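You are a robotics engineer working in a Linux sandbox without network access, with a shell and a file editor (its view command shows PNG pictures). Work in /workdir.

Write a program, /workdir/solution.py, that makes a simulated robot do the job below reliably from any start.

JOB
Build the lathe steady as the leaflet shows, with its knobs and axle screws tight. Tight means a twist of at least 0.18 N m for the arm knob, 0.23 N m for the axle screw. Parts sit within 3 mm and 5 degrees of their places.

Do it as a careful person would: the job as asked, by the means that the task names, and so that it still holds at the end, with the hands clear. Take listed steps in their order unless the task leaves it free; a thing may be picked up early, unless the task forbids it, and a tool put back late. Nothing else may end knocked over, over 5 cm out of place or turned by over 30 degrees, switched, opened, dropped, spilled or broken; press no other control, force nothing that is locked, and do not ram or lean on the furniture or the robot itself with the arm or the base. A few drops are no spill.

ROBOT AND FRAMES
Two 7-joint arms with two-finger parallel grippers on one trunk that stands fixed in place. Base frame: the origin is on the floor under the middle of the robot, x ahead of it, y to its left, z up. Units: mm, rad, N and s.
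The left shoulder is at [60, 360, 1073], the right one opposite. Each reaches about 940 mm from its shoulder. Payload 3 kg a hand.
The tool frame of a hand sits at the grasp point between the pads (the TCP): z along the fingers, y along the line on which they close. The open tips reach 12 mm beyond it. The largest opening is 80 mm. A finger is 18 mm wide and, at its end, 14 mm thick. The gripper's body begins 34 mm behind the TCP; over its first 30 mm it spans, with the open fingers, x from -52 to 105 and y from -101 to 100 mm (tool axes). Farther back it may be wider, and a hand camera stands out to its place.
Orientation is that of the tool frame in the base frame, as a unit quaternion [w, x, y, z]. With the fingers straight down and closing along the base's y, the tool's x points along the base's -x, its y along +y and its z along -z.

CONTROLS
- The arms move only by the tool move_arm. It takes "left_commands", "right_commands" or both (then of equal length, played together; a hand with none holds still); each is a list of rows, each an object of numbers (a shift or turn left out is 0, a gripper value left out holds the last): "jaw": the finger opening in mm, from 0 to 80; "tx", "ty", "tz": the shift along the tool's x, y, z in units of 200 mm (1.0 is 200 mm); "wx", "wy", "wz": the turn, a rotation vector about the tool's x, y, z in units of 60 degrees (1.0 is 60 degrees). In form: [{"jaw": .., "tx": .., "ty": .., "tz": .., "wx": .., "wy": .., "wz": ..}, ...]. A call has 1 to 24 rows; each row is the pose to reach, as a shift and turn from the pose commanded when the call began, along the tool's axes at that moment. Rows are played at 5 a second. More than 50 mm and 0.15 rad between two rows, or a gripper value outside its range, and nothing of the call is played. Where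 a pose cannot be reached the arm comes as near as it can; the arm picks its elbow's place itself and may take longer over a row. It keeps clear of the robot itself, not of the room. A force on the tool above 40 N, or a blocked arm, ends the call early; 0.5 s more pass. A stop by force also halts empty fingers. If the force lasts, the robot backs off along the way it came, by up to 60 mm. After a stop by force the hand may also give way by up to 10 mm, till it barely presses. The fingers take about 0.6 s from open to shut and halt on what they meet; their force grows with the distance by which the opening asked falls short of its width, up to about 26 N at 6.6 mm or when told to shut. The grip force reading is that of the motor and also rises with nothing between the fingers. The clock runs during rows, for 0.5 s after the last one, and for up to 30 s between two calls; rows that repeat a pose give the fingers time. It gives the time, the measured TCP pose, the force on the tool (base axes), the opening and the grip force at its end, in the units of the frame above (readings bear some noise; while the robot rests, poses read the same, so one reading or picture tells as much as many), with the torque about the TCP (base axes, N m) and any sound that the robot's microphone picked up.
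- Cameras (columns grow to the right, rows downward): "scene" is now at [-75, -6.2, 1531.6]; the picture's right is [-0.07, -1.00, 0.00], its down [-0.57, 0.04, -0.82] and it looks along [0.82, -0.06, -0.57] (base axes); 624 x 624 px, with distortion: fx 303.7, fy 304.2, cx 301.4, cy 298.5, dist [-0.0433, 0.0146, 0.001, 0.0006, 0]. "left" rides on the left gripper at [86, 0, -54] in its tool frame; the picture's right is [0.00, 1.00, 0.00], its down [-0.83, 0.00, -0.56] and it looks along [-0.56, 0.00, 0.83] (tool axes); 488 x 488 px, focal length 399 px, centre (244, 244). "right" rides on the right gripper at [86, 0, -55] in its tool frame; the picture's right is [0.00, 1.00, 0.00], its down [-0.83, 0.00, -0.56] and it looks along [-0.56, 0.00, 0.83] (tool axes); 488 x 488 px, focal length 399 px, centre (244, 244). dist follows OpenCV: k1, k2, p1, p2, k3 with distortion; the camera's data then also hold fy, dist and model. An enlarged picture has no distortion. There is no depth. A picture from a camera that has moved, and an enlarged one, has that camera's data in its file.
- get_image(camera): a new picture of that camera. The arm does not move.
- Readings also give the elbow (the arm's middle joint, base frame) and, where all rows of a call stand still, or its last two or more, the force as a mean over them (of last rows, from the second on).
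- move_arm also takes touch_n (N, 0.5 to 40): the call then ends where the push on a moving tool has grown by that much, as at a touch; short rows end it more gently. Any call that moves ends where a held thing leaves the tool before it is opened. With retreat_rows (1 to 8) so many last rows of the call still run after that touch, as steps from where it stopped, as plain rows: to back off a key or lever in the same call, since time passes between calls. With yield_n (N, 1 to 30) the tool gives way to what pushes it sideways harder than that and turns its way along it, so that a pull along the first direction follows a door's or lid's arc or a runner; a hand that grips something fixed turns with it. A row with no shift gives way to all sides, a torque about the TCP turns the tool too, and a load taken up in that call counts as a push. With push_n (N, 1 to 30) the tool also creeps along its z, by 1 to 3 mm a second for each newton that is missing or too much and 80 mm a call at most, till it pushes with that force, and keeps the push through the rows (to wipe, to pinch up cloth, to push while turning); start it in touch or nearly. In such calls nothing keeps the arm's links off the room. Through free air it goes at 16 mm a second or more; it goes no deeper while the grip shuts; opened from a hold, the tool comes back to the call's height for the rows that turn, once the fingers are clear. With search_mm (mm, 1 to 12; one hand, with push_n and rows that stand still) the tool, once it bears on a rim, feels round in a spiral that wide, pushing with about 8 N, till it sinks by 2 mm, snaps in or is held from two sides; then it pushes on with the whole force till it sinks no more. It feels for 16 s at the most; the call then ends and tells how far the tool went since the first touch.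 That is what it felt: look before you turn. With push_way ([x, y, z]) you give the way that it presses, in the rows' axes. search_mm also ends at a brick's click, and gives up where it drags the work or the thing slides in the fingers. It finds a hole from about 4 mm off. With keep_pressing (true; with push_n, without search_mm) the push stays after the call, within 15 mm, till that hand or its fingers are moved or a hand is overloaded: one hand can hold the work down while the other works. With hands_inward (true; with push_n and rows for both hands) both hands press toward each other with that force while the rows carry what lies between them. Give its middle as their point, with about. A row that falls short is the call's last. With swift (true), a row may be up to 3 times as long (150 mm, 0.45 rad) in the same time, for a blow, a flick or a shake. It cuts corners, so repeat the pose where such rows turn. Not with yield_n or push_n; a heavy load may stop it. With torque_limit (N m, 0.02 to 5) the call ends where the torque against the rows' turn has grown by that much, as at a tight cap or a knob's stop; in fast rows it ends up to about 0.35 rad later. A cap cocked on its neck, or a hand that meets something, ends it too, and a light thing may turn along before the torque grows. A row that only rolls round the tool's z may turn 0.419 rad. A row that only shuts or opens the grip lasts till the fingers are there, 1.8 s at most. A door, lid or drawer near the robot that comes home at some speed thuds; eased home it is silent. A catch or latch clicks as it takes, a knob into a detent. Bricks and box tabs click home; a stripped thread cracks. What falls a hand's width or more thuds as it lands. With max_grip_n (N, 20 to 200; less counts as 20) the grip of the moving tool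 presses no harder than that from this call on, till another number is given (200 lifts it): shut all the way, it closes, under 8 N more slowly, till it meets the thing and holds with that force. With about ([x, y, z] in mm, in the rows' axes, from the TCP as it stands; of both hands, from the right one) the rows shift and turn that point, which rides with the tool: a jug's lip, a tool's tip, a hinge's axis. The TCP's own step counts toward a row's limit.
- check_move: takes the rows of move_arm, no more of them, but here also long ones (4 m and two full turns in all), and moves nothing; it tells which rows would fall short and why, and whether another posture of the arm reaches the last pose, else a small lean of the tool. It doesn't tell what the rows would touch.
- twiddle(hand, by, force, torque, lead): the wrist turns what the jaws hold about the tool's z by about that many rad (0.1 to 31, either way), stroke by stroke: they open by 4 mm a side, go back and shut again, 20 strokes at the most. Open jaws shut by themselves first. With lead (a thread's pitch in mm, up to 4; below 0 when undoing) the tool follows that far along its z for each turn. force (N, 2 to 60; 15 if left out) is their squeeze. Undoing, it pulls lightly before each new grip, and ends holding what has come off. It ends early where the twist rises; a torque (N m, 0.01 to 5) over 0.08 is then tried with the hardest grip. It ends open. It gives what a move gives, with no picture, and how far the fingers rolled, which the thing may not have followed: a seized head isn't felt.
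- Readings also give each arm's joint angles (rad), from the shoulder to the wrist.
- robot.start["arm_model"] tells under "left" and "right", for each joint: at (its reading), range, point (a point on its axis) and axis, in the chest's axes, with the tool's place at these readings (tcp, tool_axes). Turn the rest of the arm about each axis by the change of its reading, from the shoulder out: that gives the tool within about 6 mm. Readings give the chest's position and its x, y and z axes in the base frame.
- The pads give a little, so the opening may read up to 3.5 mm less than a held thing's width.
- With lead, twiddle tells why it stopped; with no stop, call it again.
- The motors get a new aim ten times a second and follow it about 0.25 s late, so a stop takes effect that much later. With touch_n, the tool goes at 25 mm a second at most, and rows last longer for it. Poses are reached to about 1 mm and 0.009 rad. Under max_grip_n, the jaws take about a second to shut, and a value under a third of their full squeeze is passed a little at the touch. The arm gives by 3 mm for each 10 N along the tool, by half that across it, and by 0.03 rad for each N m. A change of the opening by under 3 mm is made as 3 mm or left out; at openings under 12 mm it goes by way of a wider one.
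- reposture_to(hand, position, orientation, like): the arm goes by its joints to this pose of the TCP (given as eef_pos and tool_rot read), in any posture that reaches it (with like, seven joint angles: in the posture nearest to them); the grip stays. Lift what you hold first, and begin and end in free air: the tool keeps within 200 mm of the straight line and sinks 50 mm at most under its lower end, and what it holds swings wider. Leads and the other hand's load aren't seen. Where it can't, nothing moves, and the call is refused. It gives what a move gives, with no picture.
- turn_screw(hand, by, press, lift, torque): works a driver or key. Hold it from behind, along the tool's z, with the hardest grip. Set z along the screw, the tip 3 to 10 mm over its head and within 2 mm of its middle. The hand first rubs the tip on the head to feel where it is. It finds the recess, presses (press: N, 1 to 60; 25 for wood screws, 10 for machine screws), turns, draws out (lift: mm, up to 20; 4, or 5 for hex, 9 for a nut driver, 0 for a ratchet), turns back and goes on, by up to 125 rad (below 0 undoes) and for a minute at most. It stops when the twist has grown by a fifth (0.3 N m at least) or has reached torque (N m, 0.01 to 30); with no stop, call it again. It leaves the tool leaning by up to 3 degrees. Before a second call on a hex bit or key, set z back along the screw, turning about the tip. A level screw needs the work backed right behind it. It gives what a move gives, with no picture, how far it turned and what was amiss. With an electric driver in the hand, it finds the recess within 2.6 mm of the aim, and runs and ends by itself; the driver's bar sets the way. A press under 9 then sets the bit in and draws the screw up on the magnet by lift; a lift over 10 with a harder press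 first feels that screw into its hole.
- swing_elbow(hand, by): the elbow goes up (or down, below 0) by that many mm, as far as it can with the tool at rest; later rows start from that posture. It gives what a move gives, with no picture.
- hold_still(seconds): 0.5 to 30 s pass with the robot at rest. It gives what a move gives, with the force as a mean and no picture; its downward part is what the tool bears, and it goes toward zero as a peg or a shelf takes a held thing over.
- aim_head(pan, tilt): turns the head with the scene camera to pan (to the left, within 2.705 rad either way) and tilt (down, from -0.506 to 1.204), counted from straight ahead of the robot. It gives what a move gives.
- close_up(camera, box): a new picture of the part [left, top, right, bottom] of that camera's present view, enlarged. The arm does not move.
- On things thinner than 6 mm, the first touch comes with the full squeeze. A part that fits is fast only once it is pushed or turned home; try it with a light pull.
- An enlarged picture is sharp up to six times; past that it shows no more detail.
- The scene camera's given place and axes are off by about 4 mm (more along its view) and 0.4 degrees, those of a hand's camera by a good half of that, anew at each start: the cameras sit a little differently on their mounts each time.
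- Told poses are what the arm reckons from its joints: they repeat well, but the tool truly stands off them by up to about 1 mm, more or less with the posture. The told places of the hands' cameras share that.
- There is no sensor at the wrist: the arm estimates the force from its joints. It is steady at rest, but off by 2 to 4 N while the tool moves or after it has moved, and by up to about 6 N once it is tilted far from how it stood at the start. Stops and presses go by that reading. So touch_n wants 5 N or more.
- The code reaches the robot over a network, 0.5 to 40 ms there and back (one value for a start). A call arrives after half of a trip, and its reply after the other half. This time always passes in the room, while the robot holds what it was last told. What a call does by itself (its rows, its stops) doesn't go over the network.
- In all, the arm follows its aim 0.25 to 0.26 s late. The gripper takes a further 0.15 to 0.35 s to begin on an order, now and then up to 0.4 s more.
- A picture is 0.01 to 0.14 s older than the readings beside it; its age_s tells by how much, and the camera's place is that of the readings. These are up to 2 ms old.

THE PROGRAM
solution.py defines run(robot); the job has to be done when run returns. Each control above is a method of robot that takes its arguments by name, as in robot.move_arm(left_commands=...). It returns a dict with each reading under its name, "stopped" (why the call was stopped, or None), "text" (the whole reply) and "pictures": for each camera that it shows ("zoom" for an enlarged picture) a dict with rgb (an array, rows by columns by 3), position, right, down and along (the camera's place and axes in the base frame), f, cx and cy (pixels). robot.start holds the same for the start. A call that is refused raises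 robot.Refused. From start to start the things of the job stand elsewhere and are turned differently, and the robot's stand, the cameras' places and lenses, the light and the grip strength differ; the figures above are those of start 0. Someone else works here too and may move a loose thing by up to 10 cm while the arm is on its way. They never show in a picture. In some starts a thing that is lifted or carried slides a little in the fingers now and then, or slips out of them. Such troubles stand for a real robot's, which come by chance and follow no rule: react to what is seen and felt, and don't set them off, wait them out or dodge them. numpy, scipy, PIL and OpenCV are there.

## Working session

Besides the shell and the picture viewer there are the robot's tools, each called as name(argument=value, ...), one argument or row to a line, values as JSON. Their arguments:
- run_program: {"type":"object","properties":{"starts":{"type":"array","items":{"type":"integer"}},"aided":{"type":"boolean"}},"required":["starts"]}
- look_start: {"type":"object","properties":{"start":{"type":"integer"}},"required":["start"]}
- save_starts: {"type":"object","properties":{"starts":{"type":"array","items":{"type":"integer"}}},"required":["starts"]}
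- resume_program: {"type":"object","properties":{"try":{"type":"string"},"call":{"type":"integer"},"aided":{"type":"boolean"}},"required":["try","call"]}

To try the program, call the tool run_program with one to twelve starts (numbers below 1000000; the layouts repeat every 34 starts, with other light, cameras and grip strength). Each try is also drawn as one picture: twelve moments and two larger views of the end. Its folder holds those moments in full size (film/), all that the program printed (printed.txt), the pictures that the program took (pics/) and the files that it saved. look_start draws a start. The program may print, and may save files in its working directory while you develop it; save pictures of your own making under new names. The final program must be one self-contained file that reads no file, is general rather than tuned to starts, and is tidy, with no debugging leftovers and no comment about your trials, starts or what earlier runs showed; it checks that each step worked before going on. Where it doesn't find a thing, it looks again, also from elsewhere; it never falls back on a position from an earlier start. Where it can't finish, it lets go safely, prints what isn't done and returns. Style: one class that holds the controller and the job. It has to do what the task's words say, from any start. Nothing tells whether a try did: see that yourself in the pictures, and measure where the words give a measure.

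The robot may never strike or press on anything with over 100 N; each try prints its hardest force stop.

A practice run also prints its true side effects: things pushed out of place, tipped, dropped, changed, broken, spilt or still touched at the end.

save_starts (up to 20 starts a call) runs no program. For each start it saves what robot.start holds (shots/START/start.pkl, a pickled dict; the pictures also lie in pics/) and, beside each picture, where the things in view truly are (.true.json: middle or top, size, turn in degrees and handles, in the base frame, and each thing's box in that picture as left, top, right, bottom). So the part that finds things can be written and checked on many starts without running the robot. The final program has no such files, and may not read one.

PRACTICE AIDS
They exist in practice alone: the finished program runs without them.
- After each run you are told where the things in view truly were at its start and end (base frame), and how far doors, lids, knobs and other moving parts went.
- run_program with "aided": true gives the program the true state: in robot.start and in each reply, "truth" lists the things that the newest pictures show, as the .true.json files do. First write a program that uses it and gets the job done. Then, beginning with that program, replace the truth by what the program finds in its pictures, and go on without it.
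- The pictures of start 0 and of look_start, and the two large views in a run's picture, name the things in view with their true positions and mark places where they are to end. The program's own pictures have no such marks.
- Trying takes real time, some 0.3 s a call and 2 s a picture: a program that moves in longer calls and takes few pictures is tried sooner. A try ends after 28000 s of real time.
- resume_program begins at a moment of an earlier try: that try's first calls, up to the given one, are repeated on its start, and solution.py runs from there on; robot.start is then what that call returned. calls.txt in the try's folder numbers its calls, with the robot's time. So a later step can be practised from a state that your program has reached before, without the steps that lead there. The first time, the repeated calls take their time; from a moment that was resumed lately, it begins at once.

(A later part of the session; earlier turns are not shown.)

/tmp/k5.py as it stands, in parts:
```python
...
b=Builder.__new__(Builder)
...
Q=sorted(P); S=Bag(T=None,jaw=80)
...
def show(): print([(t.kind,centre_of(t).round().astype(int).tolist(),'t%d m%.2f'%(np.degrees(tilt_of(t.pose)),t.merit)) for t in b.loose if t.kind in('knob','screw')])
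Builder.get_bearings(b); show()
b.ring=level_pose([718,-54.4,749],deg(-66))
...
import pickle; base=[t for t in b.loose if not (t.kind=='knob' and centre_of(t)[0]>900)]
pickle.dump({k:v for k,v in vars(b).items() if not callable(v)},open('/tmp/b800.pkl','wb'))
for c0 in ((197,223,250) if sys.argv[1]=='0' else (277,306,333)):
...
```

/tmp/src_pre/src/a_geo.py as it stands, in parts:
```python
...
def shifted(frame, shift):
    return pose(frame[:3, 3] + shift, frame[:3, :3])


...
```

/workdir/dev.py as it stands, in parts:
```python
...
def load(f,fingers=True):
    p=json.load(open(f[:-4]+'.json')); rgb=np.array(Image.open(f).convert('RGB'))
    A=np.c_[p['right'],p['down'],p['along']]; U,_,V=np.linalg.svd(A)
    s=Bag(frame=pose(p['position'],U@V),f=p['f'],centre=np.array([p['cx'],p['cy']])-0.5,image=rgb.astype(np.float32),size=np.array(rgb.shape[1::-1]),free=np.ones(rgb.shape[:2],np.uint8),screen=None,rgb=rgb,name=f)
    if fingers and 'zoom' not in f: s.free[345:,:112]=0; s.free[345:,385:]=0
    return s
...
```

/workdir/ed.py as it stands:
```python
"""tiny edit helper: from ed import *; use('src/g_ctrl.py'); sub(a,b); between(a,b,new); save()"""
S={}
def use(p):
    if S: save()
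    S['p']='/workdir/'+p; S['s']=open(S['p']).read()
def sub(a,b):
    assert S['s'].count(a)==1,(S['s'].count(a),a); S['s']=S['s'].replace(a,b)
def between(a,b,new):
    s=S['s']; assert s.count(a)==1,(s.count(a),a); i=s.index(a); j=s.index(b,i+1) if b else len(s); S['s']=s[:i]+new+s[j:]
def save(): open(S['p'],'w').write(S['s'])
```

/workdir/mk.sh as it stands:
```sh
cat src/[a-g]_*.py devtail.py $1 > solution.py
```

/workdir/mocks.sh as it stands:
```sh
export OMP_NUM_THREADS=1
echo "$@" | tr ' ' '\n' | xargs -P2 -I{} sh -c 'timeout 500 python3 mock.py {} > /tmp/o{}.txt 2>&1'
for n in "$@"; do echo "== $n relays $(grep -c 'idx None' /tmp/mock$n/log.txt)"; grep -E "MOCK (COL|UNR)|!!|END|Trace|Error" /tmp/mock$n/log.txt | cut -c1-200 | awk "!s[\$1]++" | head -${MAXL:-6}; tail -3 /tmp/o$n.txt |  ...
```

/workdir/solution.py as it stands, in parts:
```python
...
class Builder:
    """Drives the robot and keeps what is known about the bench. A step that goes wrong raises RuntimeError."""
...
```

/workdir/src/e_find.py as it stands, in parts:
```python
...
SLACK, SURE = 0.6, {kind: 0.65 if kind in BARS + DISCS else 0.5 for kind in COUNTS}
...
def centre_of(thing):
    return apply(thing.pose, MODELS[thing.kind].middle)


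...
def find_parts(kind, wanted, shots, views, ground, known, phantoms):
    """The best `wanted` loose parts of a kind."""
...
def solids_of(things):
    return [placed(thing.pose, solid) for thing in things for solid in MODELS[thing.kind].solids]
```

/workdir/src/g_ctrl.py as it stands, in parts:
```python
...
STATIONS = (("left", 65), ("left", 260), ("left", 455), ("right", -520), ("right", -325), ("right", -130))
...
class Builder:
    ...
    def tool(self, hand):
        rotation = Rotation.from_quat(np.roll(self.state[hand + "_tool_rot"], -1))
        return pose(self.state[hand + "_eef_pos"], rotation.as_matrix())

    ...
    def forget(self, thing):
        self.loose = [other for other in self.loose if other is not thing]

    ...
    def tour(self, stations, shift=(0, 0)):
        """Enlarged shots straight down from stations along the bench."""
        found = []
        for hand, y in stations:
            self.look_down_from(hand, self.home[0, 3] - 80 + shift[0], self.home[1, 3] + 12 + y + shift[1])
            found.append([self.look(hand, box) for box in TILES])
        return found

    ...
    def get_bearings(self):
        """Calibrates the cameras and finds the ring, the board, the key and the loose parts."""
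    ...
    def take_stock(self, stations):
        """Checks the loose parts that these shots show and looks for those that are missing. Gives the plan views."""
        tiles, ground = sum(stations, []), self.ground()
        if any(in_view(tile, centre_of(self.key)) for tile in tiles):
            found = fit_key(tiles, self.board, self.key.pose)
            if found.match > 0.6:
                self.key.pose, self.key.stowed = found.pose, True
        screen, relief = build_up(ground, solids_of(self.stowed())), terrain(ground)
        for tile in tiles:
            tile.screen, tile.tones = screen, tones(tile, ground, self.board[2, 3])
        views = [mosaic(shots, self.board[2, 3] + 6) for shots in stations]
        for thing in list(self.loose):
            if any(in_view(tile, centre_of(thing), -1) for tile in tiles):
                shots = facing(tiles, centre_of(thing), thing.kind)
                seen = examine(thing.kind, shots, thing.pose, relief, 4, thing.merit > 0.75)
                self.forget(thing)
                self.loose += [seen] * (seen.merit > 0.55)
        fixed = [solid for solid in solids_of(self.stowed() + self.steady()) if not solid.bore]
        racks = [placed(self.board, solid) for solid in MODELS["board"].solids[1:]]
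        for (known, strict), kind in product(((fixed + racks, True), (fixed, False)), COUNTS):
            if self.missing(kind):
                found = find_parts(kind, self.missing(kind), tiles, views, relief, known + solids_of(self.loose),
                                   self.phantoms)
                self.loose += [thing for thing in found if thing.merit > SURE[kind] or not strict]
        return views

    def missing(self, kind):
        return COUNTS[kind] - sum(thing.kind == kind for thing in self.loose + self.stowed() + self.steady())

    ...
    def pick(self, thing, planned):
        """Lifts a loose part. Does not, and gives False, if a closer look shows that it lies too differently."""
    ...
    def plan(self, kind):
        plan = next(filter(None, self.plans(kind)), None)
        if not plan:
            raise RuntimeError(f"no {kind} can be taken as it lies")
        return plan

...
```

```bash
cd /workdir; cat > /tmp/e.py <<'EOF'
from ed import *
use('src/g_ctrl.py')
sub("""            if self.missing(kind):
                found = find_parts(kind, self.missing(kind), tiles, views, relief, known + solids_of(self.loose),
                                   self.phantoms)
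                self.loose += [thing for thing in found if thing.merit > SURE[kind] or not strict]
        return views
""","""            weak = [thing for thing in self.loose if strict and thing.kind == kind and thing.merit < 0.65]
            wanted = self.missing(kind) + len(weak)  # a weak find may be false, and gives way to a better one
            if wanted:
                found = find_parts(kind, wanted, tiles, views, relief, known + solids_of(self.loose), self.phantoms)
                found = [thing for thing in found if thing.merit > SURE[kind] or not strict]
                self.loose += found
                for thing in sorted(weak + found, key=lambda thing: -thing.merit)[wanted:]:
                    self.forget(thing)
        return views
""")
save()
EOF
PYTHONPATH=. python3 /tmp/e.py; ./mk.sh; cat > /tmp/k6.py <<'EOF'
s=open('/tmp/k5.py').read()
exec(s[:s.index('Builder.get_bearings(b)')])
import pickle; vars(b).update(pickle.load(open('/tmp/b800.pkl','rb')))
true=[t for t in b.loose if t.kind=='knob' and centre_of(t)[0]>900][0]; base=[t for t in b.loose if t is not true]
for m in (0.41,0.58):
    b.loose=base+[Bag(kind='knob',pose=shifted(true.pose,np.array([700,-436,764])-centre_of(true)),merit=m,flat=True,seen=30)]
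    Q[:]=[c for c in sorted(P) if c>=197 and 'zoom' in P[c]]
    b.take_stock(b.tour([STATIONS[0],STATIONS[1],STATIONS[5]])); print(m,[(t.kind,centre_of(t).round().astype(int).tolist(),'m%.2f'%t.merit) for t in b.loose])
p=b.plan('washer'); print(p.thing.kind,p.pick.tool[:3,3].round(1),p.pick.tool[:3,2].round(2),p.pick.opening)
EOF
export OMP_NUM_THREADS=1; python3 /tmp/k6.py 2>&1 | tail -4 | cut -c1-700
for r in runs/0{1,2}*; do n=$(ls -d ${r%_*}_* | wc -l); e=$(grep -h "END" $r/log.txt 2>/dev/null | tail -1 | awk '{print $1, $(NF-2)}'); echo "$r n=$n $e"; done | awk '$3>300' | tail -24
```

```text
0.41 [('wheel', [721, -446, 759], 'm0.89'), ('wheel', [811, -459, 757], 'm0.89'), ('axle', [599, -398, 765], 'm0.82'), ('axle', [618, -441, 765], 'm0.67'), ('wheel', [688, -274, 759], 'm0.95'), ('axle', [789, -364, 765], 'm0.81'), ('screw', [815, -268, 756], 'm0.90'), ('screw', [618, -285, 756], 'm0.86'), ('knob', [619, 382, 752], 'm0.91'), ('knob', [639, 191, 761], 'm0.69'), ('washer', [920, 194, 751], 'm0.92'), ('screw', [696, -340, 765], 'm0.85'), ('knob', [926, 157, 755], 'm0.83')]
0.58 [('wheel', [721, -446, 759], 'm0.89'), ('wheel', [811, -459, 757], 'm0.89'), ('axle', [599, -398, 765], 'm0.82'), ('axle', [618, -441, 765], 'm0.67'), ('wheel', [688, -274, 759], 'm0.95'), ('axle', [789, -364, 765], 'm0.81'), ('screw', [815, -268, 756], 'm0.90'), ('screw', [618, -285, 756], 'm0.86'), ('knob', [619, 382, 752], 'm0.91'), ('knob', [639, 191, 761], 'm0.69'), ('washer', [920, 194, 751], 'm0.92'), ('screw', [696, -340, 765], 'm0.85'), ('knob', [926, 157, 755], 'm0.83')]
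washer [914.5 196.5 765.5] [ 0.68 -0.33 -0.66] 32.0
runs/024_start0 n=4 974 1630
runs/024_start12 n=4 356 915
runs/024_start14 n=4 476 1177
runs/025_start12 n=4 806 2940
runs/025_start14 n=4 862 4673
runs/025_start15 n=4 559 1800
runs/025_start16 n=4 801 3636
runs/026_start1 n=4 477 2393
runs/026_start18 n=4 346 2110
runs/026_start3 n=4 464 3253
runs/026_start5 n=4 382 1896
runs/027_start1 n=4 699 1933
runs/027_start11 n=4 656 1990
runs/027_start17 n=4 986 2929
runs/027_start18 n=4 945 2829
runs/029_start34 n=4 951 2512
runs/029_start38 n=4 940 2590
runs/029_start40 n=4 969 2252
```

```bash
cd /workdir; ./mk.sh; ./mocks.sh 1005 1012; cat src/[a-g]_*.py > solution.py; cp solution.py final_v3.py; diff final_v2.py solution.py; grep -cE '.{121,}' solution.py
```

```text
== 1005 relays 11
 811 1400.7 END undone [] real 86 cpu 85
== 1012 relays 7
 768 1351.4 END undone [] real 81 cpu 79
1654,1657c1654,1661
<             if self.missing(kind):
<                 found = find_parts(kind, self.missing(kind), tiles, views, relief, known + solids_of(self.loose),
<                                    self.phantoms)
<                 self.loose += [thing for thing in found if thing.merit > SURE[kind] or not strict]
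---
>             weak = [thing for thing in self.loose if strict and thing.kind == kind and thing.merit < 0.65]
>             wanted = self.missing(kind) + len(weak)  # a weak find may be false, and gives way to a better one
>             if wanted:
>                 found = find_parts(kind, wanted, tiles, views, relief, known + solids_of(self.loose), self.phantoms)
>                 found = [thing for thing in found if thing.merit > SURE[kind] or not strict]
>                 self.loose += found
>                 for thing in sorted(weak + found, key=lambda thing: -thing.merit)[wanted:]:
>                     self.forget(thing)
0
```

```bash
cd /workdir; cat > /tmp/guard.py <<'EOF'


import time as _t, calendar as _c, datetime as _d
_STOP = _c.timegm((_d.datetime.now(_d.timezone.utc).year, 12, 27, 1, 12, 0))
class _Cut(BaseException): pass
_plain_call = Builder.call
def _guarded(self, control, **arguments):
    if _t.time() > _STOP: raise _Cut("practice run stopped by its time guard")
    return _plain_call(self, control, **arguments)
Builder.call = _guarded
EOF
./mk.sh /tmp/guard.py; python3 -c "
import solution,time; print('guard in %.0f min'%((solution._STOP-time.time())/60))"; grep -nE "Builder.call|def run|^def call|def _call|except" devtail.py | head; tail -25 devtail.py | cut -c1-170; (setsid nohup sh -c 'sleep 600; cp /workdir/final_v3.py /workdir/solution.py' >/dev/null 2>&1 &)
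```

```text
guard in 64 min
34:        except Exception as e:
44:_call = Builder.call
45:def call(self, control, **k):
48:    except self.robot.Refused as e: log('REFUSED', control, e); raise
57:Builder.call = call
132:def run(robot):
134:    except Exception: log(traceback.format_exc()); raise
_stock = Builder.take_stock
def take_stock(self, stations):
    r = _stock(self, stations); log('stock: ring', desc(self.ring), 'key', desc(self.key.pose), 'missing', {k: self.missing(k) for k in COUNTS if self.missing(k)})
    for k in COUNTS: log('   ', k, *['%s t%d m%.2f;' % (centre_of(t).round().astype(int), np.degrees(tilt_of(t.pose)), t.merit) for t in self.loose if t.kind == k])
    return r
Builder.take_stock = take_stock
_persist = Builder.persist
def persist(self, step, *a):
    r = _persist(self, step, *a)
    state = {k: v for k, v in vars(self).items() if k not in ('robot', 'state', 'bench', 'table')}
    state['bench'] = self.bench.astype(np.float16) if not hasattr(DEV, 'saved') or DEV.saved is not self.bench else None; DEV.saved = self.bench
    pickle.dump(state, open('state%04d.pkl' % DEV.calls, 'wb'))
    return r
Builder.persist = persist
_run = run
def run(robot):
    try: _run(robot)
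    except Exception: log(traceback.format_exc()); raise
    finally:
        log('END undone', DEV.b.undone(), 'real %.0f' % (time.time() - DEV.t0), 'cpu %.0f' % time.process_time())
_fit_key = fit_key
def fit_key(shots, board, frame):
    r = _fit_key(shots, board, frame); log('fit_key', desc(r.pose), 'match %.2f/%d' % (r.match, r.seen))
    if len(shots) == 1: overlay(shots, MODELS['key'].layers, r.pose, 'fit_key')
    return r
```

```bash
cd /workdir; ls -la solution.py final_v*.py; cmp solution.py final_v3.py; cat /tmp/guard.py; cat mk.sh; ps aux | grep -E "sleep|cp " | head
```

```text
-rw-r--r-- 1 agent agent 133145 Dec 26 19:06 final_v1.py
-rw-r--r-- 1 agent agent 133246 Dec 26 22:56 final_v2.py
-rw-r--r-- 1 agent agent 133566 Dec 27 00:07 final_v3.py
-rw-r--r-- 1 agent agent 143311 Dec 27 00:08 solution.py


import time as _t, calendar as _c, datetime as _d
_STOP = _c.timegm((_d.datetime.now(_d.timezone.utc).year, 12, 27, 1, 12, 0))
class _Cut(BaseException): pass
_plain_call = Builder.call
def _guarded(self, control, **arguments):
    if _t.time() > _STOP: raise _Cut("practice run stopped by its time guard")
    return _plain_call(self, control, **arguments)
Builder.call = _guarded
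cat src/[a-g]_*.py devtail.py $1 > solution.py
agent    16722  0.0  0.0   4320  2616 ?        S    00:08   0:00 grep -E sleep|cp cmp: EOF on ‘final_v3.py’ after byte 133566, line 2509
```

```bash
cd /workdir; ps aux | head -30; ls -lt /tmp/bash_jobs.$UID | head -5; diff final_v2.py final_v3.py; sed -n 1,60p devtail.py
```

```text
USER       PID %CPU %MEM    VSZ   RSS TTY      STAT START   TIME COMMAND
root         1  0.3  0.3  68924 15364 ?        S<Ll Dec26   4:31 /process_api --firecracker-init --addr 0.0.0.0:2024 --max-ws-buffer-size 32768 --block-local-connections --log-vsock-port 5002 --control-vsock-port 5001 --listen-vsock-port 2024 --tcp-readiness-only --auth-required
root         2  0.0  0.0      0     0 ?        S    Dec26   0:00 [kthreadd]
root         3  0.0  0.0      0     0 ?        S    Dec26   0:00 [pool_workqueue_release]
root         4  0.0  0.0      0     0 ?        I<   Dec26   0:00 [kworker/R-rcu_gp]
root         5  0.0  0.0      0     0 ?        I<   Dec26   0:00 [kworker/R-sync_wq]
root         6  0.0  0.0      0     0 ?        I<   Dec26   0:00 [kworker/R-kvfree_rcu_reclaim]
root         7  0.0  0.0      0     0 ?        I<   Dec26   0:00 [kworker/R-slub_flushwq]
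root         8  0.0  0.0      0     0 ?        I<   Dec26   0:00 [kworker/R-netns]
root        10  0.0  0.0      0     0 ?        I<   Dec26   0:00 [kworker/0:0H-kblockd]
root        13  0.0  0.0      0     0 ?        I<   Dec26   0:00 [kworker/R-mm_percpu_wq]
root        14  0.0  0.0      0     0 ?        S    Dec26   0:00 [ksoftirqd/0]
root        15  0.0  0.0      0     0 ?        I    Dec26   0:07 [rcu_preempt]
root        16  0.0  0.0      0     0 ?        S    Dec26   0:00 [rcu_exp_par_gp_kthread_worker/0]
root        17  0.0  0.0      0     0 ?        S    Dec26   0:00 [rcu_exp_gp_kthread_worker]
root        18  0.0  0.0      0     0 ?        S    Dec26   0:00 [migration/0]
root        19  0.0  0.0      0     0 ?        I<   Dec26   0:00 [kworker/R-vmap_drain]
root        20  0.0  0.0      0     0 ?        I<   Dec26   0:00 [kworker/R-vmap_drain_helpers]
root        21  0.0  0.0      0     0 ?        S    Dec26   0:00 [cpuhp/0]
root        22  0.0  0.0      0     0 ?        S    Dec26   0:00 [cpuhp/1]
root        23  0.0  0.0      0     0 ?        S    Dec26   0:00 [migration/1]
root        24  0.0  0.0      0     0 ?        S    Dec26   0:00 [ksoftirqd/1]
root        26  0.0  0.0      0     0 ?        I<   Dec26   0:00 [kworker/1:0H-kblockd]
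root        27  0.0  0.0      0     0 ?        S    Dec26   0:00 [kdevtmpfs]
root        28  0.0  0.0      0     0 ?        I<   Dec26   0:00 [kworker/R-inet_frag_wq]
root        29  0.0  0.0      0     0 ?        I    Dec26   0:00 [rcu_tasks_kthread]
root        30  0.0  0.0      0     0 ?        I    Dec26   0:00 [rcu_tasks_rude_kthread]
root        31  0.0  0.0      0     0 ?        I<   Dec26   0:00 [kworker/R-cgroup_pidlist_destroy]
root        32  0.0  0.0      0     0 ?        S    Dec26   0:00 [kauditd]
root        33  0.0  0.0      0     0 ?        S<   Dec26   0:00 [pr/ttyS0]
total 4
drwx------ 2 agent agent 4096 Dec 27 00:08 ab93cef3c5b8
1654,1657c1654,1661
<             if self.missing(kind):
<                 found = find_parts(kind, self.missing(kind), tiles, views, relief, known + solids_of(self.loose),
<                                    self.phantoms)
<                 self.loose += [thing for thing in found if thing.merit > SURE[kind] or not strict]
---
>             weak = [thing for thing in self.loose if strict and thing.kind == kind and thing.merit < 0.65]
>             wanted = self.missing(kind) + len(weak)  # a weak find may be false, and gives way to a better one
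>             if wanted:
>                 found = find_parts(kind, wanted, tiles, views, relief, known + solids_of(self.loose), self.phantoms)
>                 found = [thing for thing in found if thing.merit > SURE[kind] or not strict]
>                 self.loose += found
>                 for thing in sorted(weak + found, key=lambda thing: -thing.merit)[wanted:]:
>                     self.forget(thing)


# ======== development logging (not part of the final program)
import sys, time, traceback, pickle
LOG = open('log.txt', 'w')
np.set_printoptions(precision=2, suppress=True, linewidth=220)
DEV = Bag(depth=0, calls=0, b=None, truth={}, pics=0, t0=time.time())
def log(*a):
    t = DEV.b.state['t'] if DEV.b else 0
    print('%4d %6.1f %s' % (DEV.calls, t, ' ' * DEV.depth) + ' '.join(str(x) for x in a), file=LOG, flush=True)
def desc(F):
    return '%s tilt%.1f>%d yaw%.1f' % (F[:3, 3].round(1), np.degrees(tilt_of(F)), np.degrees(bearing(F[:3, 2])), np.degrees(bearing(F[:3, 0])))
def tdesc(F):
    yaw, lean = attitude(F)
    return '%s yaw%d lean%d>%d' % (F[:3, 3].round(1), np.degrees(yaw), np.degrees(np.linalg.norm(lean)), np.degrees(bearing(lean)))
def short(x):
    if isinstance(x, np.ndarray) and x.shape == (4, 4): return tdesc(x) if x[2, 2] < -0.2 else desc(x)
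    if isinstance(x, Bag):
        if hasattr(x, 'push'): return ('TOP ' if x.push.on_top else '') + 'PLAN PUSH cost %.1f | %s | %s %s -> %s' % (x.push.cost, short(x.thing), x.push.hand, tdesc(x.push.tool), x.push.end[:3, 3].round())
        if hasattr(x, 'pick'): return 'PLAN idx %s cost %.1f | %s | pick %s | put %s' % (getattr(x, 'index', '?'), x.cost, short(getattr(x, 'thing', '')), short(x.pick), short(x.put))
        if hasattr(x, 'grip') and hasattr(x, 'tool'): return '%s %s g%s%s open%d' % (x.hand, tdesc(x.tool), x.grip.family, x.grip.tool[:3, 3].round(1), x.opening)
        if hasattr(x, 'pose'): return '%s %s m%.2f' % (getattr(x, 'kind', ''), desc(x.pose), getattr(x, 'merit', 0))
        return ''
    if isinstance(x, float): return '%.2f' % x
    if isinstance(x, (list, tuple)): return ''
    return str(x) if isinstance(x, (str, int, bool, np.floating, np.bool_)) else ''
def traced(name, args=True, result=True):
    inner = getattr(Builder, name)
    def outer(self, *a, **k):
        DEV.b = self
        if args: log('>' + name, *[short(x) for x in a[:args if args is not True else None]])
        DEV.depth += 1; t = time.process_time()
        try: r = inner(self, *a, **k)
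        except Exception as e:
            if not getattr(e, 'told', 0): log('!!', name, repr(e), '' if type(e) is RuntimeError else traceback.format_exc()); e.told = 1
            raise
        finally: DEV.depth -= 1
        if result and r is not None: log('<' + name, short(r), '(%.0fs)' % (time.process_time() - t) if time.process_time() - t > 3 else '')
        return r
    setattr(Builder, name, outer)
for n in 'ease_knob centre_arm get_bearings slide_ring add regroup start_screw free_key tighten_knob tighten_screw take_key return_key wind_up seek_ring calibrate inspect'.split(): traced(n)
for n in 'pick set_down mount push'.split(): traced(n, 1 if n == 'mount' else 0)
traced('straighten'); traced('confirm', 0); traced('plan', 0); traced('plan_clearing', 0); traced('insert', 0)
_call = Builder.call
def call(self, control, **k):
    DEV.b = self
    try: r = _call(self, control, **k)
    except self.robot.Refused as e: log('REFUSED', control, e); raise
    DEV.calls += 1
    if r.get('truth'):
        DEV.truth = r['truth']
    hand = k.get('hand') or ('left' if 'left_commands' in k else 'right')
    if r['stopped'] or control in ('twiddle', 'turn_screw', 'swing_elbow', 'reposture_to') or 'search_mm' in k or 'push_n' in k:
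        extra = [l for l in r['text'].split('\n') if not l.startswith(('stopped', 'stops so', 't:', 'left_', 'right_', 'chest', 'head')) and 'joints allow' not in l and 'truth' not in l]
        log('*', control, {a: b for a, b in k.items() if 'commands' not in a and a != 'hand'}, tdesc(self.tool(hand)), 'F', r.get(hand + '_wrist_force'), 'Tz', r.get(hand + '_ft_torque', [0] * 3)[2], 'w', self.jaw(hand), str(r['stopped'])[:110], extra or '')
    return r
Builder.call = call
_lower = Builder.lower
def lower(self, hand, target, *a, **k):
    r = _lower(self, hand, target, *a, **k); e = inverse(target) @ self.tool(hand)
```

```bash
cd /workdir; ps -u agent -o pid,etime,cmd | head -30; grep -n "def forget" -A8 final_v3.py; sed -n 1635,1675p final_v3.py; for d in runs/040*; do echo $d; tail -1 $d/calls.txt | cut -c1-150; grep END $d/log.txt | head -2 | cut -c1-200; done
```

```text
  PID     ELAPSED CMD
  445    22:13:48 bash /dev/fd/3
16756       00:00 bash /dev/fd/3
16757       00:00 bash /dev/fd/3
16760       00:00 ps -u agent -o pid,etime,cmd
16761       00:00 head -30
1529:    def forget(self, thing):
1530-        self.loose = [other for other in self.loose if other is not thing]
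1531-
1532-    def bias(self, tools):
1533-        """A cost for tool poses like one that has failed. Those like two are ruled out."""
1534-        count = sum((np.linalg.norm((tools - flop)[:, :3, 3], axis=1) < 20)
1535-                    & (np.linalg.norm((tools - flop)[:, :3, :3], axis=(1, 2)) < 0.45) for flop in self.flops)
1536-        return np.where(count > 1, np.inf, 6.0 * count)
1537-
        """Checks the loose parts that these shots show and looks for those that are missing. Gives the plan views."""
        tiles, ground = sum(stations, []), self.ground()
        if any(in_view(tile, centre_of(self.key)) for tile in tiles):
            found = fit_key(tiles, self.board, self.key.pose)
            if found.match > 0.6:
                self.key.pose, self.key.stowed = found.pose, True
        screen, relief = build_up(ground, solids_of(self.stowed())), terrain(ground)
        for tile in tiles:
            tile.screen, tile.tones = screen, tones(tile, ground, self.board[2, 3])
        views = [mosaic(shots, self.board[2, 3] + 6) for shots in stations]
        for thing in list(self.loose):
            if any(in_view(tile, centre_of(thing), -1) for tile in tiles):
                shots = facing(tiles, centre_of(thing), thing.kind)
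                seen = examine(thing.kind, shots, thing.pose, relief, 4, thing.merit > 0.75)
                self.forget(thing)
                self.loose += [seen] * (seen.merit > 0.55)
        fixed = [solid for solid in solids_of(self.stowed() + self.steady()) if not solid.bore]
        racks = [placed(self.board, solid) for solid in MODELS["board"].solids[1:]]
        for (known, strict), kind in product(((fixed + racks, True), (fixed, False)), COUNTS):
            weak = [thing for thing in self.loose if strict and thing.kind == kind and thing.merit < 0.65]
            wanted = self.missing(kind) + len(weak)  # a weak find may be false, and gives way to a better one
            if wanted:
                found = find_parts(kind, wanted, tiles, views, relief, known + solids_of(self.loose), self.phantoms)
                found = [thing for thing in found if thing.merit > SURE[kind] or not strict]
                self.loose += found
                for thing in sorted(weak + found, key=lambda thing: -thing.merit)[wanted:]:
                    self.forget(thing)
        return views

    def missing(self, kind):
        return COUNTS[kind] - sum(thing.kind == kind for thing in self.loose + self.stowed() + self.steady())

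    def inspect(self, thing):
        """Keeps a doubtful find only if it is seen again from straight above."""
        centre = centre_of(thing)
        hand = HANDS[int(centre[1] < 0)]
        self.look_down_from(hand, min(centre[0], 760), centre[1])
        seen = self.recognise(hand, thing, self.box_around(hand, apply(inverse(self.tool(hand)), centre), 100))
        if seen and seen.merit > SURE[thing.kind] - 0.1:
            thing.pose, thing.merit = seen.pose, max(seen.merit, SURE[thing.kind])
        else:
runs/040_start1234
872 1723.0 s move_arm
runs/040_start31342
989 1949.1 s move_arm
runs/040_start5555
868 1672.6 s move_arm
runs/040_start800
535 961.5 s move_armgrep: runs/040_start1234/log.txt: No such file or directory
grep: runs/040_start31342/log.txt: No such file or directory
grep: runs/040_start5555/log.txt: No such file or directory
grep: runs/040_start800/log.txt: No such file or directory
```

```bash
cd /workdir; setsid nohup bash -c 'sleep 600; cp /workdir/final_v3.py /workdir/solution.py' >/dev/null 2>&1 < /dev/null & sleep 0.3; python3 -m py_compile /workdir/solution.py && echo ok
```

```text
ok
```

run_program(
  starts=[800,834,5589],
  aided=true,
)

```text
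start 800: the program crashed; ended at 2084 s after 1088 calls; force stops 0; side effects: none; picture: runs/041_start800/film.png
truly, at the start (base frame, mm): steady ring middle [755.0, -50.0, 772.0], turned -90.0 degrees; steady foot middle [852.0, 205.0, 764.0], turned 98.0 degrees; slotted arm middle [619.0, 283.0, 755.0], turned 95.0 degrees; clamp washer middle [769.0, 118.0, 753.0], turned 150.0 degrees; brass axle middle [789.0, -362.0, 764.0], turned 114.0 degrees; steady wheel middle [813.0, -459.0, 755.0], turned 106.0 degrees; slotted arm middle [695.0, 275.0, 755.0], turned -90.0 degrees; clamp washer middle [607.0, 136.0, 753.0], turned 157.0 degrees; brass axle middle [601.0, -398.0, 764.0], turned -53.0 degrees; steady wheel middle [689.0, -273.0, 758.0], turned 162.0 degrees; slotted arm middle [755.0, 275.0, 755.0], turned -90.0 degrees; clamp washer middle [919.0, 194.0, 749.0], turned 180.0 degrees; brass axle middle [619.0, -440.0, 764.0], turned 169.0 degrees; steady wheel middle [722.0, -445.0, 758.0], turned 48.0 degrees; arm knob middle [618.0, 382.0, 751.0], turned -62.0 degrees; axle screw middle [620.0, -283.0, 755.0], turned 178.0 degrees
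truly, at the end (base frame, mm): steady ring middle [717.0, -46.0, 772.0], turned -67.0 degrees; steady foot middle [669.0, 66.0, 782.0], turned -157.0 degrees; slotted arm middle [756.0, -137.0, 773.0], turned -67.0 degrees; steady wheel middle [679.0, -51.0, 793.0], turned -116.0 degrees; slotted arm middle [635.0, -47.0, 773.0], turned 173.0 degrees; clamp washer middle [763.0, -153.0, 783.0], turned -144.0 degrees; steady wheel middle [746.0, -25.0, 793.0], turned -175.0 degrees; slotted arm middle [774.0, 11.0, 773.0], turned 53.0 degrees; clamp washer middle [619.0, -45.0, 783.0], turned -113.0 degrees; steady wheel middle [738.0, -96.0, 793.0], turned 25.0 degrees; arm knob middle [619.0, -45.0, 799.0], turned -93.0 degrees; axle screw middle [739.0, -96.0, 789.0], turned -105.0 degrees; arm knob middle [784.0, 26.0, 799.0], turned -159.0 degrees; axle screw middle [697.0, -339.0, 763.0], turned 170.0 degrees; arm knob middle [762.0, -153.0, 799.0], turned 137.0 degrees; axle screw middle [817.0, -267.0, 755.0], turned -132.0 degrees
Setback: the ring could not be brought within reach
Setback: the ring could not be brought within reach
Traceback (most recent call last):
  File "solution.py", line 2642, in run
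    try: _run(robot)
         ~~~~^^^^^^^
  File "solution.py", line 2506, in run
    stage()
    ~~~~~^^
  File "solution.py", line 2480, in build
    self.persist(self.advance)
    ~~~~~~~~~~~~^^^^^^^^^^^^^^
  File "solution.py", line 2634, in persist
    r = _persist(self, step, *a)
  File "solution.py", line 2446, in persist
    self.regroup()
    ~~~~~~~~~~~~^^
  File "solution.py", line 2542, in outer
    try: r = inner(self, *a, **k)
             ~~~~~^^^^^^^^^^^^^^^
  File "solution.py", line 2431, in regroup
    stations = self.review(*[frame for frame in (self.ring, self.attempt, self.taken) if frame is not None])
  File "solution.py", line 1625, in review
    stations = self.tour(self.stations_near(*frames))
  File "solution.py", line 1599, in tour
    self.look_down_from(hand, self.home[0, 3] - 80 + shift[0], self.home[1, 3] + 12 + y + shift[1])
    ~~~~~~~~~~~~~~~~~~~^^^^^^^^^^^^^^^^^^^^^^^^^^^^^^^^^^^^^^^^^^^^^^^^^^^^^^^^^^^^^^^^^^^^^^^^^^^^
  File "solution.py", line 1564, in look_down_from
    self.travel(hand, tools[np.isfinite(strain(hand, tools)).argmax()], 80)
    ~~~~~~~~~~~^^^^^^^^^^^^^^^^^^^^^^^^^^^^^^^^^^^^^^^^^^^^^^^^^^^^^^^^^^^^
  File "solution.py", line 1499, in travel
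    stopped = stopped or self.play(hand, [*path[4::4], last, last], jaw)
                         ~~~~~~~~~^^^^^^^^^^^^^^^^^^^^^^^^^^^^^^^^^^^^^^
  File "solution.py", line 1437, in play
    stopped = self.move(hand, rows, **options)
  File "solution.py", line 1428, in move
    return self.call("move_arm", **{hand + "_commands": rows}, **options)["stopped"]
           ~~~~~~~~~^^^^^^^^^^^^^^^^^^^^^^^^^^^^^^^^^^^^^^^^^^^^^^^^^^^^^
  File "solution.py", line 2658, in _guarded
    if _t.time() > _STOP: raise _Cut("practice run stopped by its time guard")
                          ^^^^^^^^^^^^^^^^^^^^^^^^^^^^^^^^^^^^^^^^^^^^^^^^^^^^
<run_path>._Cut: practice run stopped by its time guard

start 834: the program ran to its end; ended at 1785 s after 895 calls; force stops 0; side effects: none; picture: runs/041_start834/film.png
truly, at the start (base frame, mm): steady ring middle [755.0, -50.0, 772.0], turned -90.0 degrees; steady foot middle [852.0, 205.0, 764.0], turned 98.0 degrees; slotted arm middle [619.0, 283.0, 755.0], turned 95.0 degrees; clamp washer middle [769.0, 118.0, 753.0], turned 150.0 degrees; brass axle middle [789.0, -362.0, 764.0], turned 114.0 degrees; steady wheel middle [813.0, -459.0, 755.0], turned 106.0 degrees; slotted arm middle [695.0, 275.0, 755.0], turned -90.0 degrees; clamp washer middle [607.0, 136.0, 753.0], turned 157.0 degrees; brass axle middle [601.0, -398.0, 764.0], turned -53.0 degrees; steady wheel middle [689.0, -273.0, 758.0], turned 162.0 degrees; slotted arm middle [755.0, 275.0, 755.0], turned -90.0 degrees; clamp washer middle [919.0, 194.0, 749.0], turned 180.0 degrees; brass axle middle [619.0, -440.0, 764.0], turned 169.0 degrees; steady wheel middle [722.0, -445.0, 758.0], turned 48.0 degrees; arm knob middle [618.0,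 382.0, 751.0], turned -62.0 degrees; axle screw middle [620.0, -283.0, 755.0], turned 178.0 degrees
truly, at the end (base frame, mm): steady ring middle [715.0, -45.0, 772.0], turned -66.0 degrees; steady foot middle [666.0, 67.0, 782.0], turned -156.0 degrees; slotted arm middle [755.0, -135.0, 773.0], turned -66.0 degrees; clamp washer middle [781.0, 28.0, 783.0], turned 109.0 degrees; steady wheel middle [679.0, -51.0, 793.0], turned -111.0 degrees; slotted arm middle [634.0, -46.0, 773.0], turned 174.0 degrees; clamp washer middle [762.0, -151.0, 783.0], turned -141.0 degrees; steady wheel middle [744.0, -23.0, 793.0], turned 176.0 degrees; slotted arm middle [771.0, 13.0, 773.0], turned 53.0 degrees; clamp washer middle [617.0, -44.0, 783.0], turned 35.0 degrees; brass axle middle [744.0, -23.0, 788.0], turned -168.0 degrees; steady wheel middle [737.0, -94.0, 793.0], turned 16.0 degrees; arm knob middle [617.0, -45.0, 799.0], turned -94.0 degrees; axle screw middle [737.0, -94.0, 789.0], turned -84.0 degrees; arm knob middle [782.0, 28.0, 799.0], turned -162.0 degrees; axle screw middle [679.0, -51.0, 789.0], turned 68.0 degrees
The lathe steady is built.

start 5589: the program ran to its end; ended at 1883 s after 988 calls; force stops 0; side effects: none; picture: runs/041_start5589/film.png
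truly, at the start (base frame, mm): steady ring middle [755.0, -50.0, 772.0], turned -90.0 degrees; steady foot middle [815.0, 275.0, 764.0], turned -90.0 degrees; slotted arm middle [603.0, 227.0, 755.0], turned 119.0 degrees; clamp washer middle [640.0, 138.0, 753.0], turned 80.0 degrees; brass axle middle [670.0, -490.0, 755.0], turned 10.0 degrees; steady wheel middle [609.0, -477.0, 749.0], turned 39.0 degrees; slotted arm middle [730.0, 263.0, 755.0], turned -112.0 degrees; clamp washer middle [595.0, 21.0, 751.0], turned 119.0 degrees; brass axle middle [805.0, -284.0, 764.0], turned 73.0 degrees; steady wheel middle [702.0, -440.0, 758.0], turned -14.0 degrees; slotted arm middle [726.0, 392.0, 746.0], turned -3.0 degrees; clamp washer middle [755.0, 165.0, 753.0], turned -90.0 degrees; brass axle middle [796.0, -431.0, 764.0], turned -126.0 degrees; steady wheel middle [636.0, -270.0, 758.0], turned -14.0 degrees; axle screw middle [592.0, -388.0, 750.0], turned -157.0 degrees; arm knob middle [863.0, 381.0, 754.0], turned -178.0 degrees
truly, at the end (base frame, mm): steady ring middle [708.0, -38.0, 772.0], turned -70.0 degrees; steady foot middle [666.0, 76.0, 782.0], turned 20.0 degrees; slotted arm middle [742.0, -131.0, 773.0], turned -70.0 degrees; clamp washer middle [747.0, -148.0, 783.0], turned 15.0 degrees; steady wheel middle [671.0, -42.0, 793.0], turned 3.0 degrees; slotted arm middle [626.0, -35.0, 773.0], turned 170.0 degrees; steady wheel middle [726.0, -89.0, 793.0], turned -49.0 degrees; slotted arm middle [768.0, 16.0, 773.0], turned 50.0 degrees; steady wheel middle [740.0, -18.0, 793.0], turned -24.0 degrees; arm knob middle [779.0, 30.0, 799.0], turned 141.0 degrees; arm knob middle [747.0, -148.0, 799.0], turned 83.0 degrees; arm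 knob middle [609.0, -32.0, 799.0], turned -96.0 degrees; tee handle hex key middle [863.0, -341.0, 810.0], turned -90.0 degrees; buffing cloth middle [778.0, -609.0, 759.0], its own corners [[666.0, -633.0, 741.0], [773.0, -630.0, 741.0], [901.0, -531.0, 741.0], [759.0, -664.0, 762.0]], 20% lying open
Setback: the right hand did not get where it was sent (stopped in row 4 (right hand): the held thing left the tool; the commanded pose is now the measured one)
Setback: the axle did not come away
Setback: the wheel did not come away
The lathe steady is built.
```

```bash
cd /workdir; cp final_v3.py solution.py; cmp solution.py final_v3.py && echo same; grep -E "knob \[|!!|END" runs/041_start800/log.txt | cut -c1-190 | head -40; echo; tail -25 runs/041_start800/log.txt | cut -c1-200; echo; grep -E "!!|END" runs/041_start834/log.txt runs/041_start5589/log.txt | cut -c1-220 | head -50
```

```text
same
  49   66.6      knob [619 383 751] t0 m0.85; [926 157 754] t90 m0.81; [639 192 760] t2 m0.65;
 237  408.9       knob [619 383 751] t0 m0.84; [926 157 754] t89 m0.82; [639 193 760] t0 m0.76;
 292  481.2       knob [619 383 751] t0 m0.86; [926 157 754] t90 m0.80; [639 192 760] t0 m0.77;
 348  574.8       knob [619 383 751] t0 m0.86; [926 157 754] t90 m0.80; [640 192 760] t0 m0.72;
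 381  648.7  <plan PLAN idx 1 cost 7.3 | knob [639.6 192.3 749. ] tilt0.0>28 yaw27.8 m0.72 | pick left [639.6 192.3 768. ] yaw-32 lean0>-151 g(0, 0)[ 0.  0. 19.] open44 | put left [783.   27
 383  652.6   seen knob [639.2 190.7 749. ] tilt0.0>139 yaw28.2 m0.86 d [-0.35 -1.54 -0.  ]
 458  810.2  <plan PLAN idx 2 cost 5.0 | knob [618.8 383.1 740. ] tilt0.0>66 yaw178.0 m0.86 | pick left [618.8 383.1 759. ] yaw-61 lean0>-113 g(0, 0)[ 0.  0. 19.] open44 | put left [615.5 -3
 460  814.9   seen knob [618.7 381.  740. ] tilt0.0>91 yaw177.4 m0.80 d [-0.09 -2.13 -0.  ]
 536  977.4  <plan PLAN idx None cost 38.5 | knob [918.2 149.2 754.2] tilt90.0>42 yaw-47.5 m0.80 | pick left [926.5 164.4 768.2] yaw-169 lean39>-15 g(35, -20)[-14.9  -2.2  16.3] open47 | put
 538  986.5   seen knob [917.8 149.7 754.3] tilt90.0>43 yaw-46.8 m0.84 d [-0.57  0.59  0.06]
 551 1013.2  <plan PLAN idx None cost 5.9 | knob [661.6 228.6 756. ] tilt53.0>-60 yaw-79.2 m0.80 | pick left [668.7 216.1 768.2] yaw-59 lean35>119 g(18, 0)[-1.1  0.  18.8] open44 | put left 
 554 1019.7   seen knob [663.8 231.2 756.1] tilt53.0>-63 yaw-71.9 m0.32 d [1.71 2.34 0.08]
 554 1019.7  <plan PLAN idx None cost 6.1 | knob [662.5 230.8 753.4] tilt40.4>-29 yaw41.3 m0.80 | pick left [672.3 225.1 768.4] yaw-24 lean22>146 g(18, 0)[-1.1  0.  18.8] open44 | put left [
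 556 1023.6   seen knob [662.9 230.7 753.3] tilt39.8>-28 yaw41.9 m0.85 d [ 0.41 -0.01 -0.  ]
 568 1044.9  <plan PLAN idx 0 cost 2.3 | knob [614.9 170.4 749. ] tilt0.1>-64 yaw-119.9 m0.80 | pick right [614.9 170.4 768. ] yaw60 lean0>115 g(0, 0)[ 0.  0. 19.] open44 | put right [ 755.9
 572 1054.6   seen knob [614.8 171.1 749. ] tilt0.0>113 yaw-119.8 m0.76 d [-0.08  0.73 -0.01]
 940 1768.8  !! add RuntimeError('the ring could not be brought within reach') 
1085 2073.0  !! add RuntimeError('the ring could not be brought within reach') 
1088 2084.2 END undone ['screw 2 is not mounted', 'screw 3 is not mounted', 'screw 1 is not tight'] real 3708 cpu 338

1047 1996.6   lower right off [0.78 0.06 0.27] rot 0.3 F [1.5, -1.4, -0.6] str 553
1048 1998.0   shut 56.6
1052 2005.2   fit sight_ring d [ 2.76 -4.14  0.05] r [-3.3] match 0.70/484 of 44 70 69 49 44
1052 2005.2  >slide_ring [719.  -51.5 749. ] tilt0.0>0 yaw-63.4
1053 2010.0   * swing_elbow {'by': 300} [ 646.7 -115.4  828. ] yaw131 lean0>99 F [0.8, 0.6, -1.7] Tz 0.04 w 69.9 None ['right hand out of reach, approached as far as the arm can: row 1']
1055 2011.2   fit sight_ring d [-0.1  -0.1   0.02] r [-0.1] match 0.73/465 of 73 73 50 50 44
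1058 2018.9   lower right off [-0.01  0.05  0.31] rot 0.3 F [1.3, 0.7, -0.7] str 553
1059 2020.6   shut 56.2
1063 2028.1   fit sight_ring d [ 2.16 -3.57  0.02] r [-2.7] match 0.72/488 of 40 71 71 42 44
1063 2028.1  >slide_ring [719.  -51.5 749. ] tilt0.0>0 yaw-63.4
1064 2032.8   * swing_elbow {'by': 300} [ 647.  -115.8  828. ] yaw131 lean0>-140 F [0.3, -0.6, -0.4] Tz 0.02 w 65.7 None ['right hand out of reach, approached as far as the arm can: row 1']
1066 2034.0   fit sight_ring d [-0.01  0.15 -0.02] r [-0.5] match 0.75/455 of 75 75 73 48 46
1069 2041.9   lower right off [ 0.44 -0.26  0.3 ] rot 0.4 F [1.3, 0.7, 0.2] str 554
1070 2043.3   shut 56.6
1074 2050.3   fit sight_ring d [ 2.11 -3.59  0.03] r [-2.5] match 0.70/498 of 43 69 70 42 43
1074 2050.3  >slide_ring [719.  -51.5 749. ] tilt0.0>0 yaw-63.4
1075 2055.1   * swing_elbow {'by': 300} [ 647.1 -115.   827.8] yaw131 lean0>137 F [2.3, -1.0, -1.3] Tz 0.13 w 65.7 None ['right hand out of reach, approached as far as the arm can: row 1']
1077 2056.3   fit sight_ring d [-0.07  0.21 -0.03] r [-0.4] match 0.72/443 of 72 72 50 47 46
1080 2064.1   lower right off [0.53 0.4  0.3 ] rot 0.4 F [0.0, -0.9, -1.2] str 554
1081 2066.0   shut 56.6
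1085 2073.0   fit sight_ring d [ 2.26 -3.77  0.02] r [-2.5] match 0.71/502 of 44 70 71 42 41
1085 2073.0  !! add RuntimeError('the ring could not be brought within reach') 
1085 2073.0 >regroup
1088 2084.2  * reposture_to {'position': [500.0, -420.0, 1040.0], 'orientation': [0.0, 0.0, 1.0, 0.0], 'like': [-0.079, -0.37, 0.019, 2.581, 0.009, 0.93, -0.066]} [ 500.  -420.  1039.8] yaw0 lean0>53 
1088 2084.2 END undone ['screw 2 is not mounted', 'screw 3 is not mounted', 'screw 1 is not tight'] real 3708 cpu 338

runs/041_start834/log.txt: 895 1784.7 END undone [] real 3438 cpu 152
runs/041_start5589/log.txt: 524  976.7   !! mount RuntimeError('the right hand did not get where it was sent (stopped in row 4 (right hand): the held thing left the tool; the commanded pose is now the measured one)') 
runs/041_start5589/log.txt: 554 1026.9   !! pick RuntimeError('the axle did not come away') 
runs/041_start5589/log.txt: 650 1177.1   !! pick RuntimeError('the wheel did not come away') 
runs/041_start5589/log.txt: 988 1882.6 END undone [] real 3541 cpu 146
```

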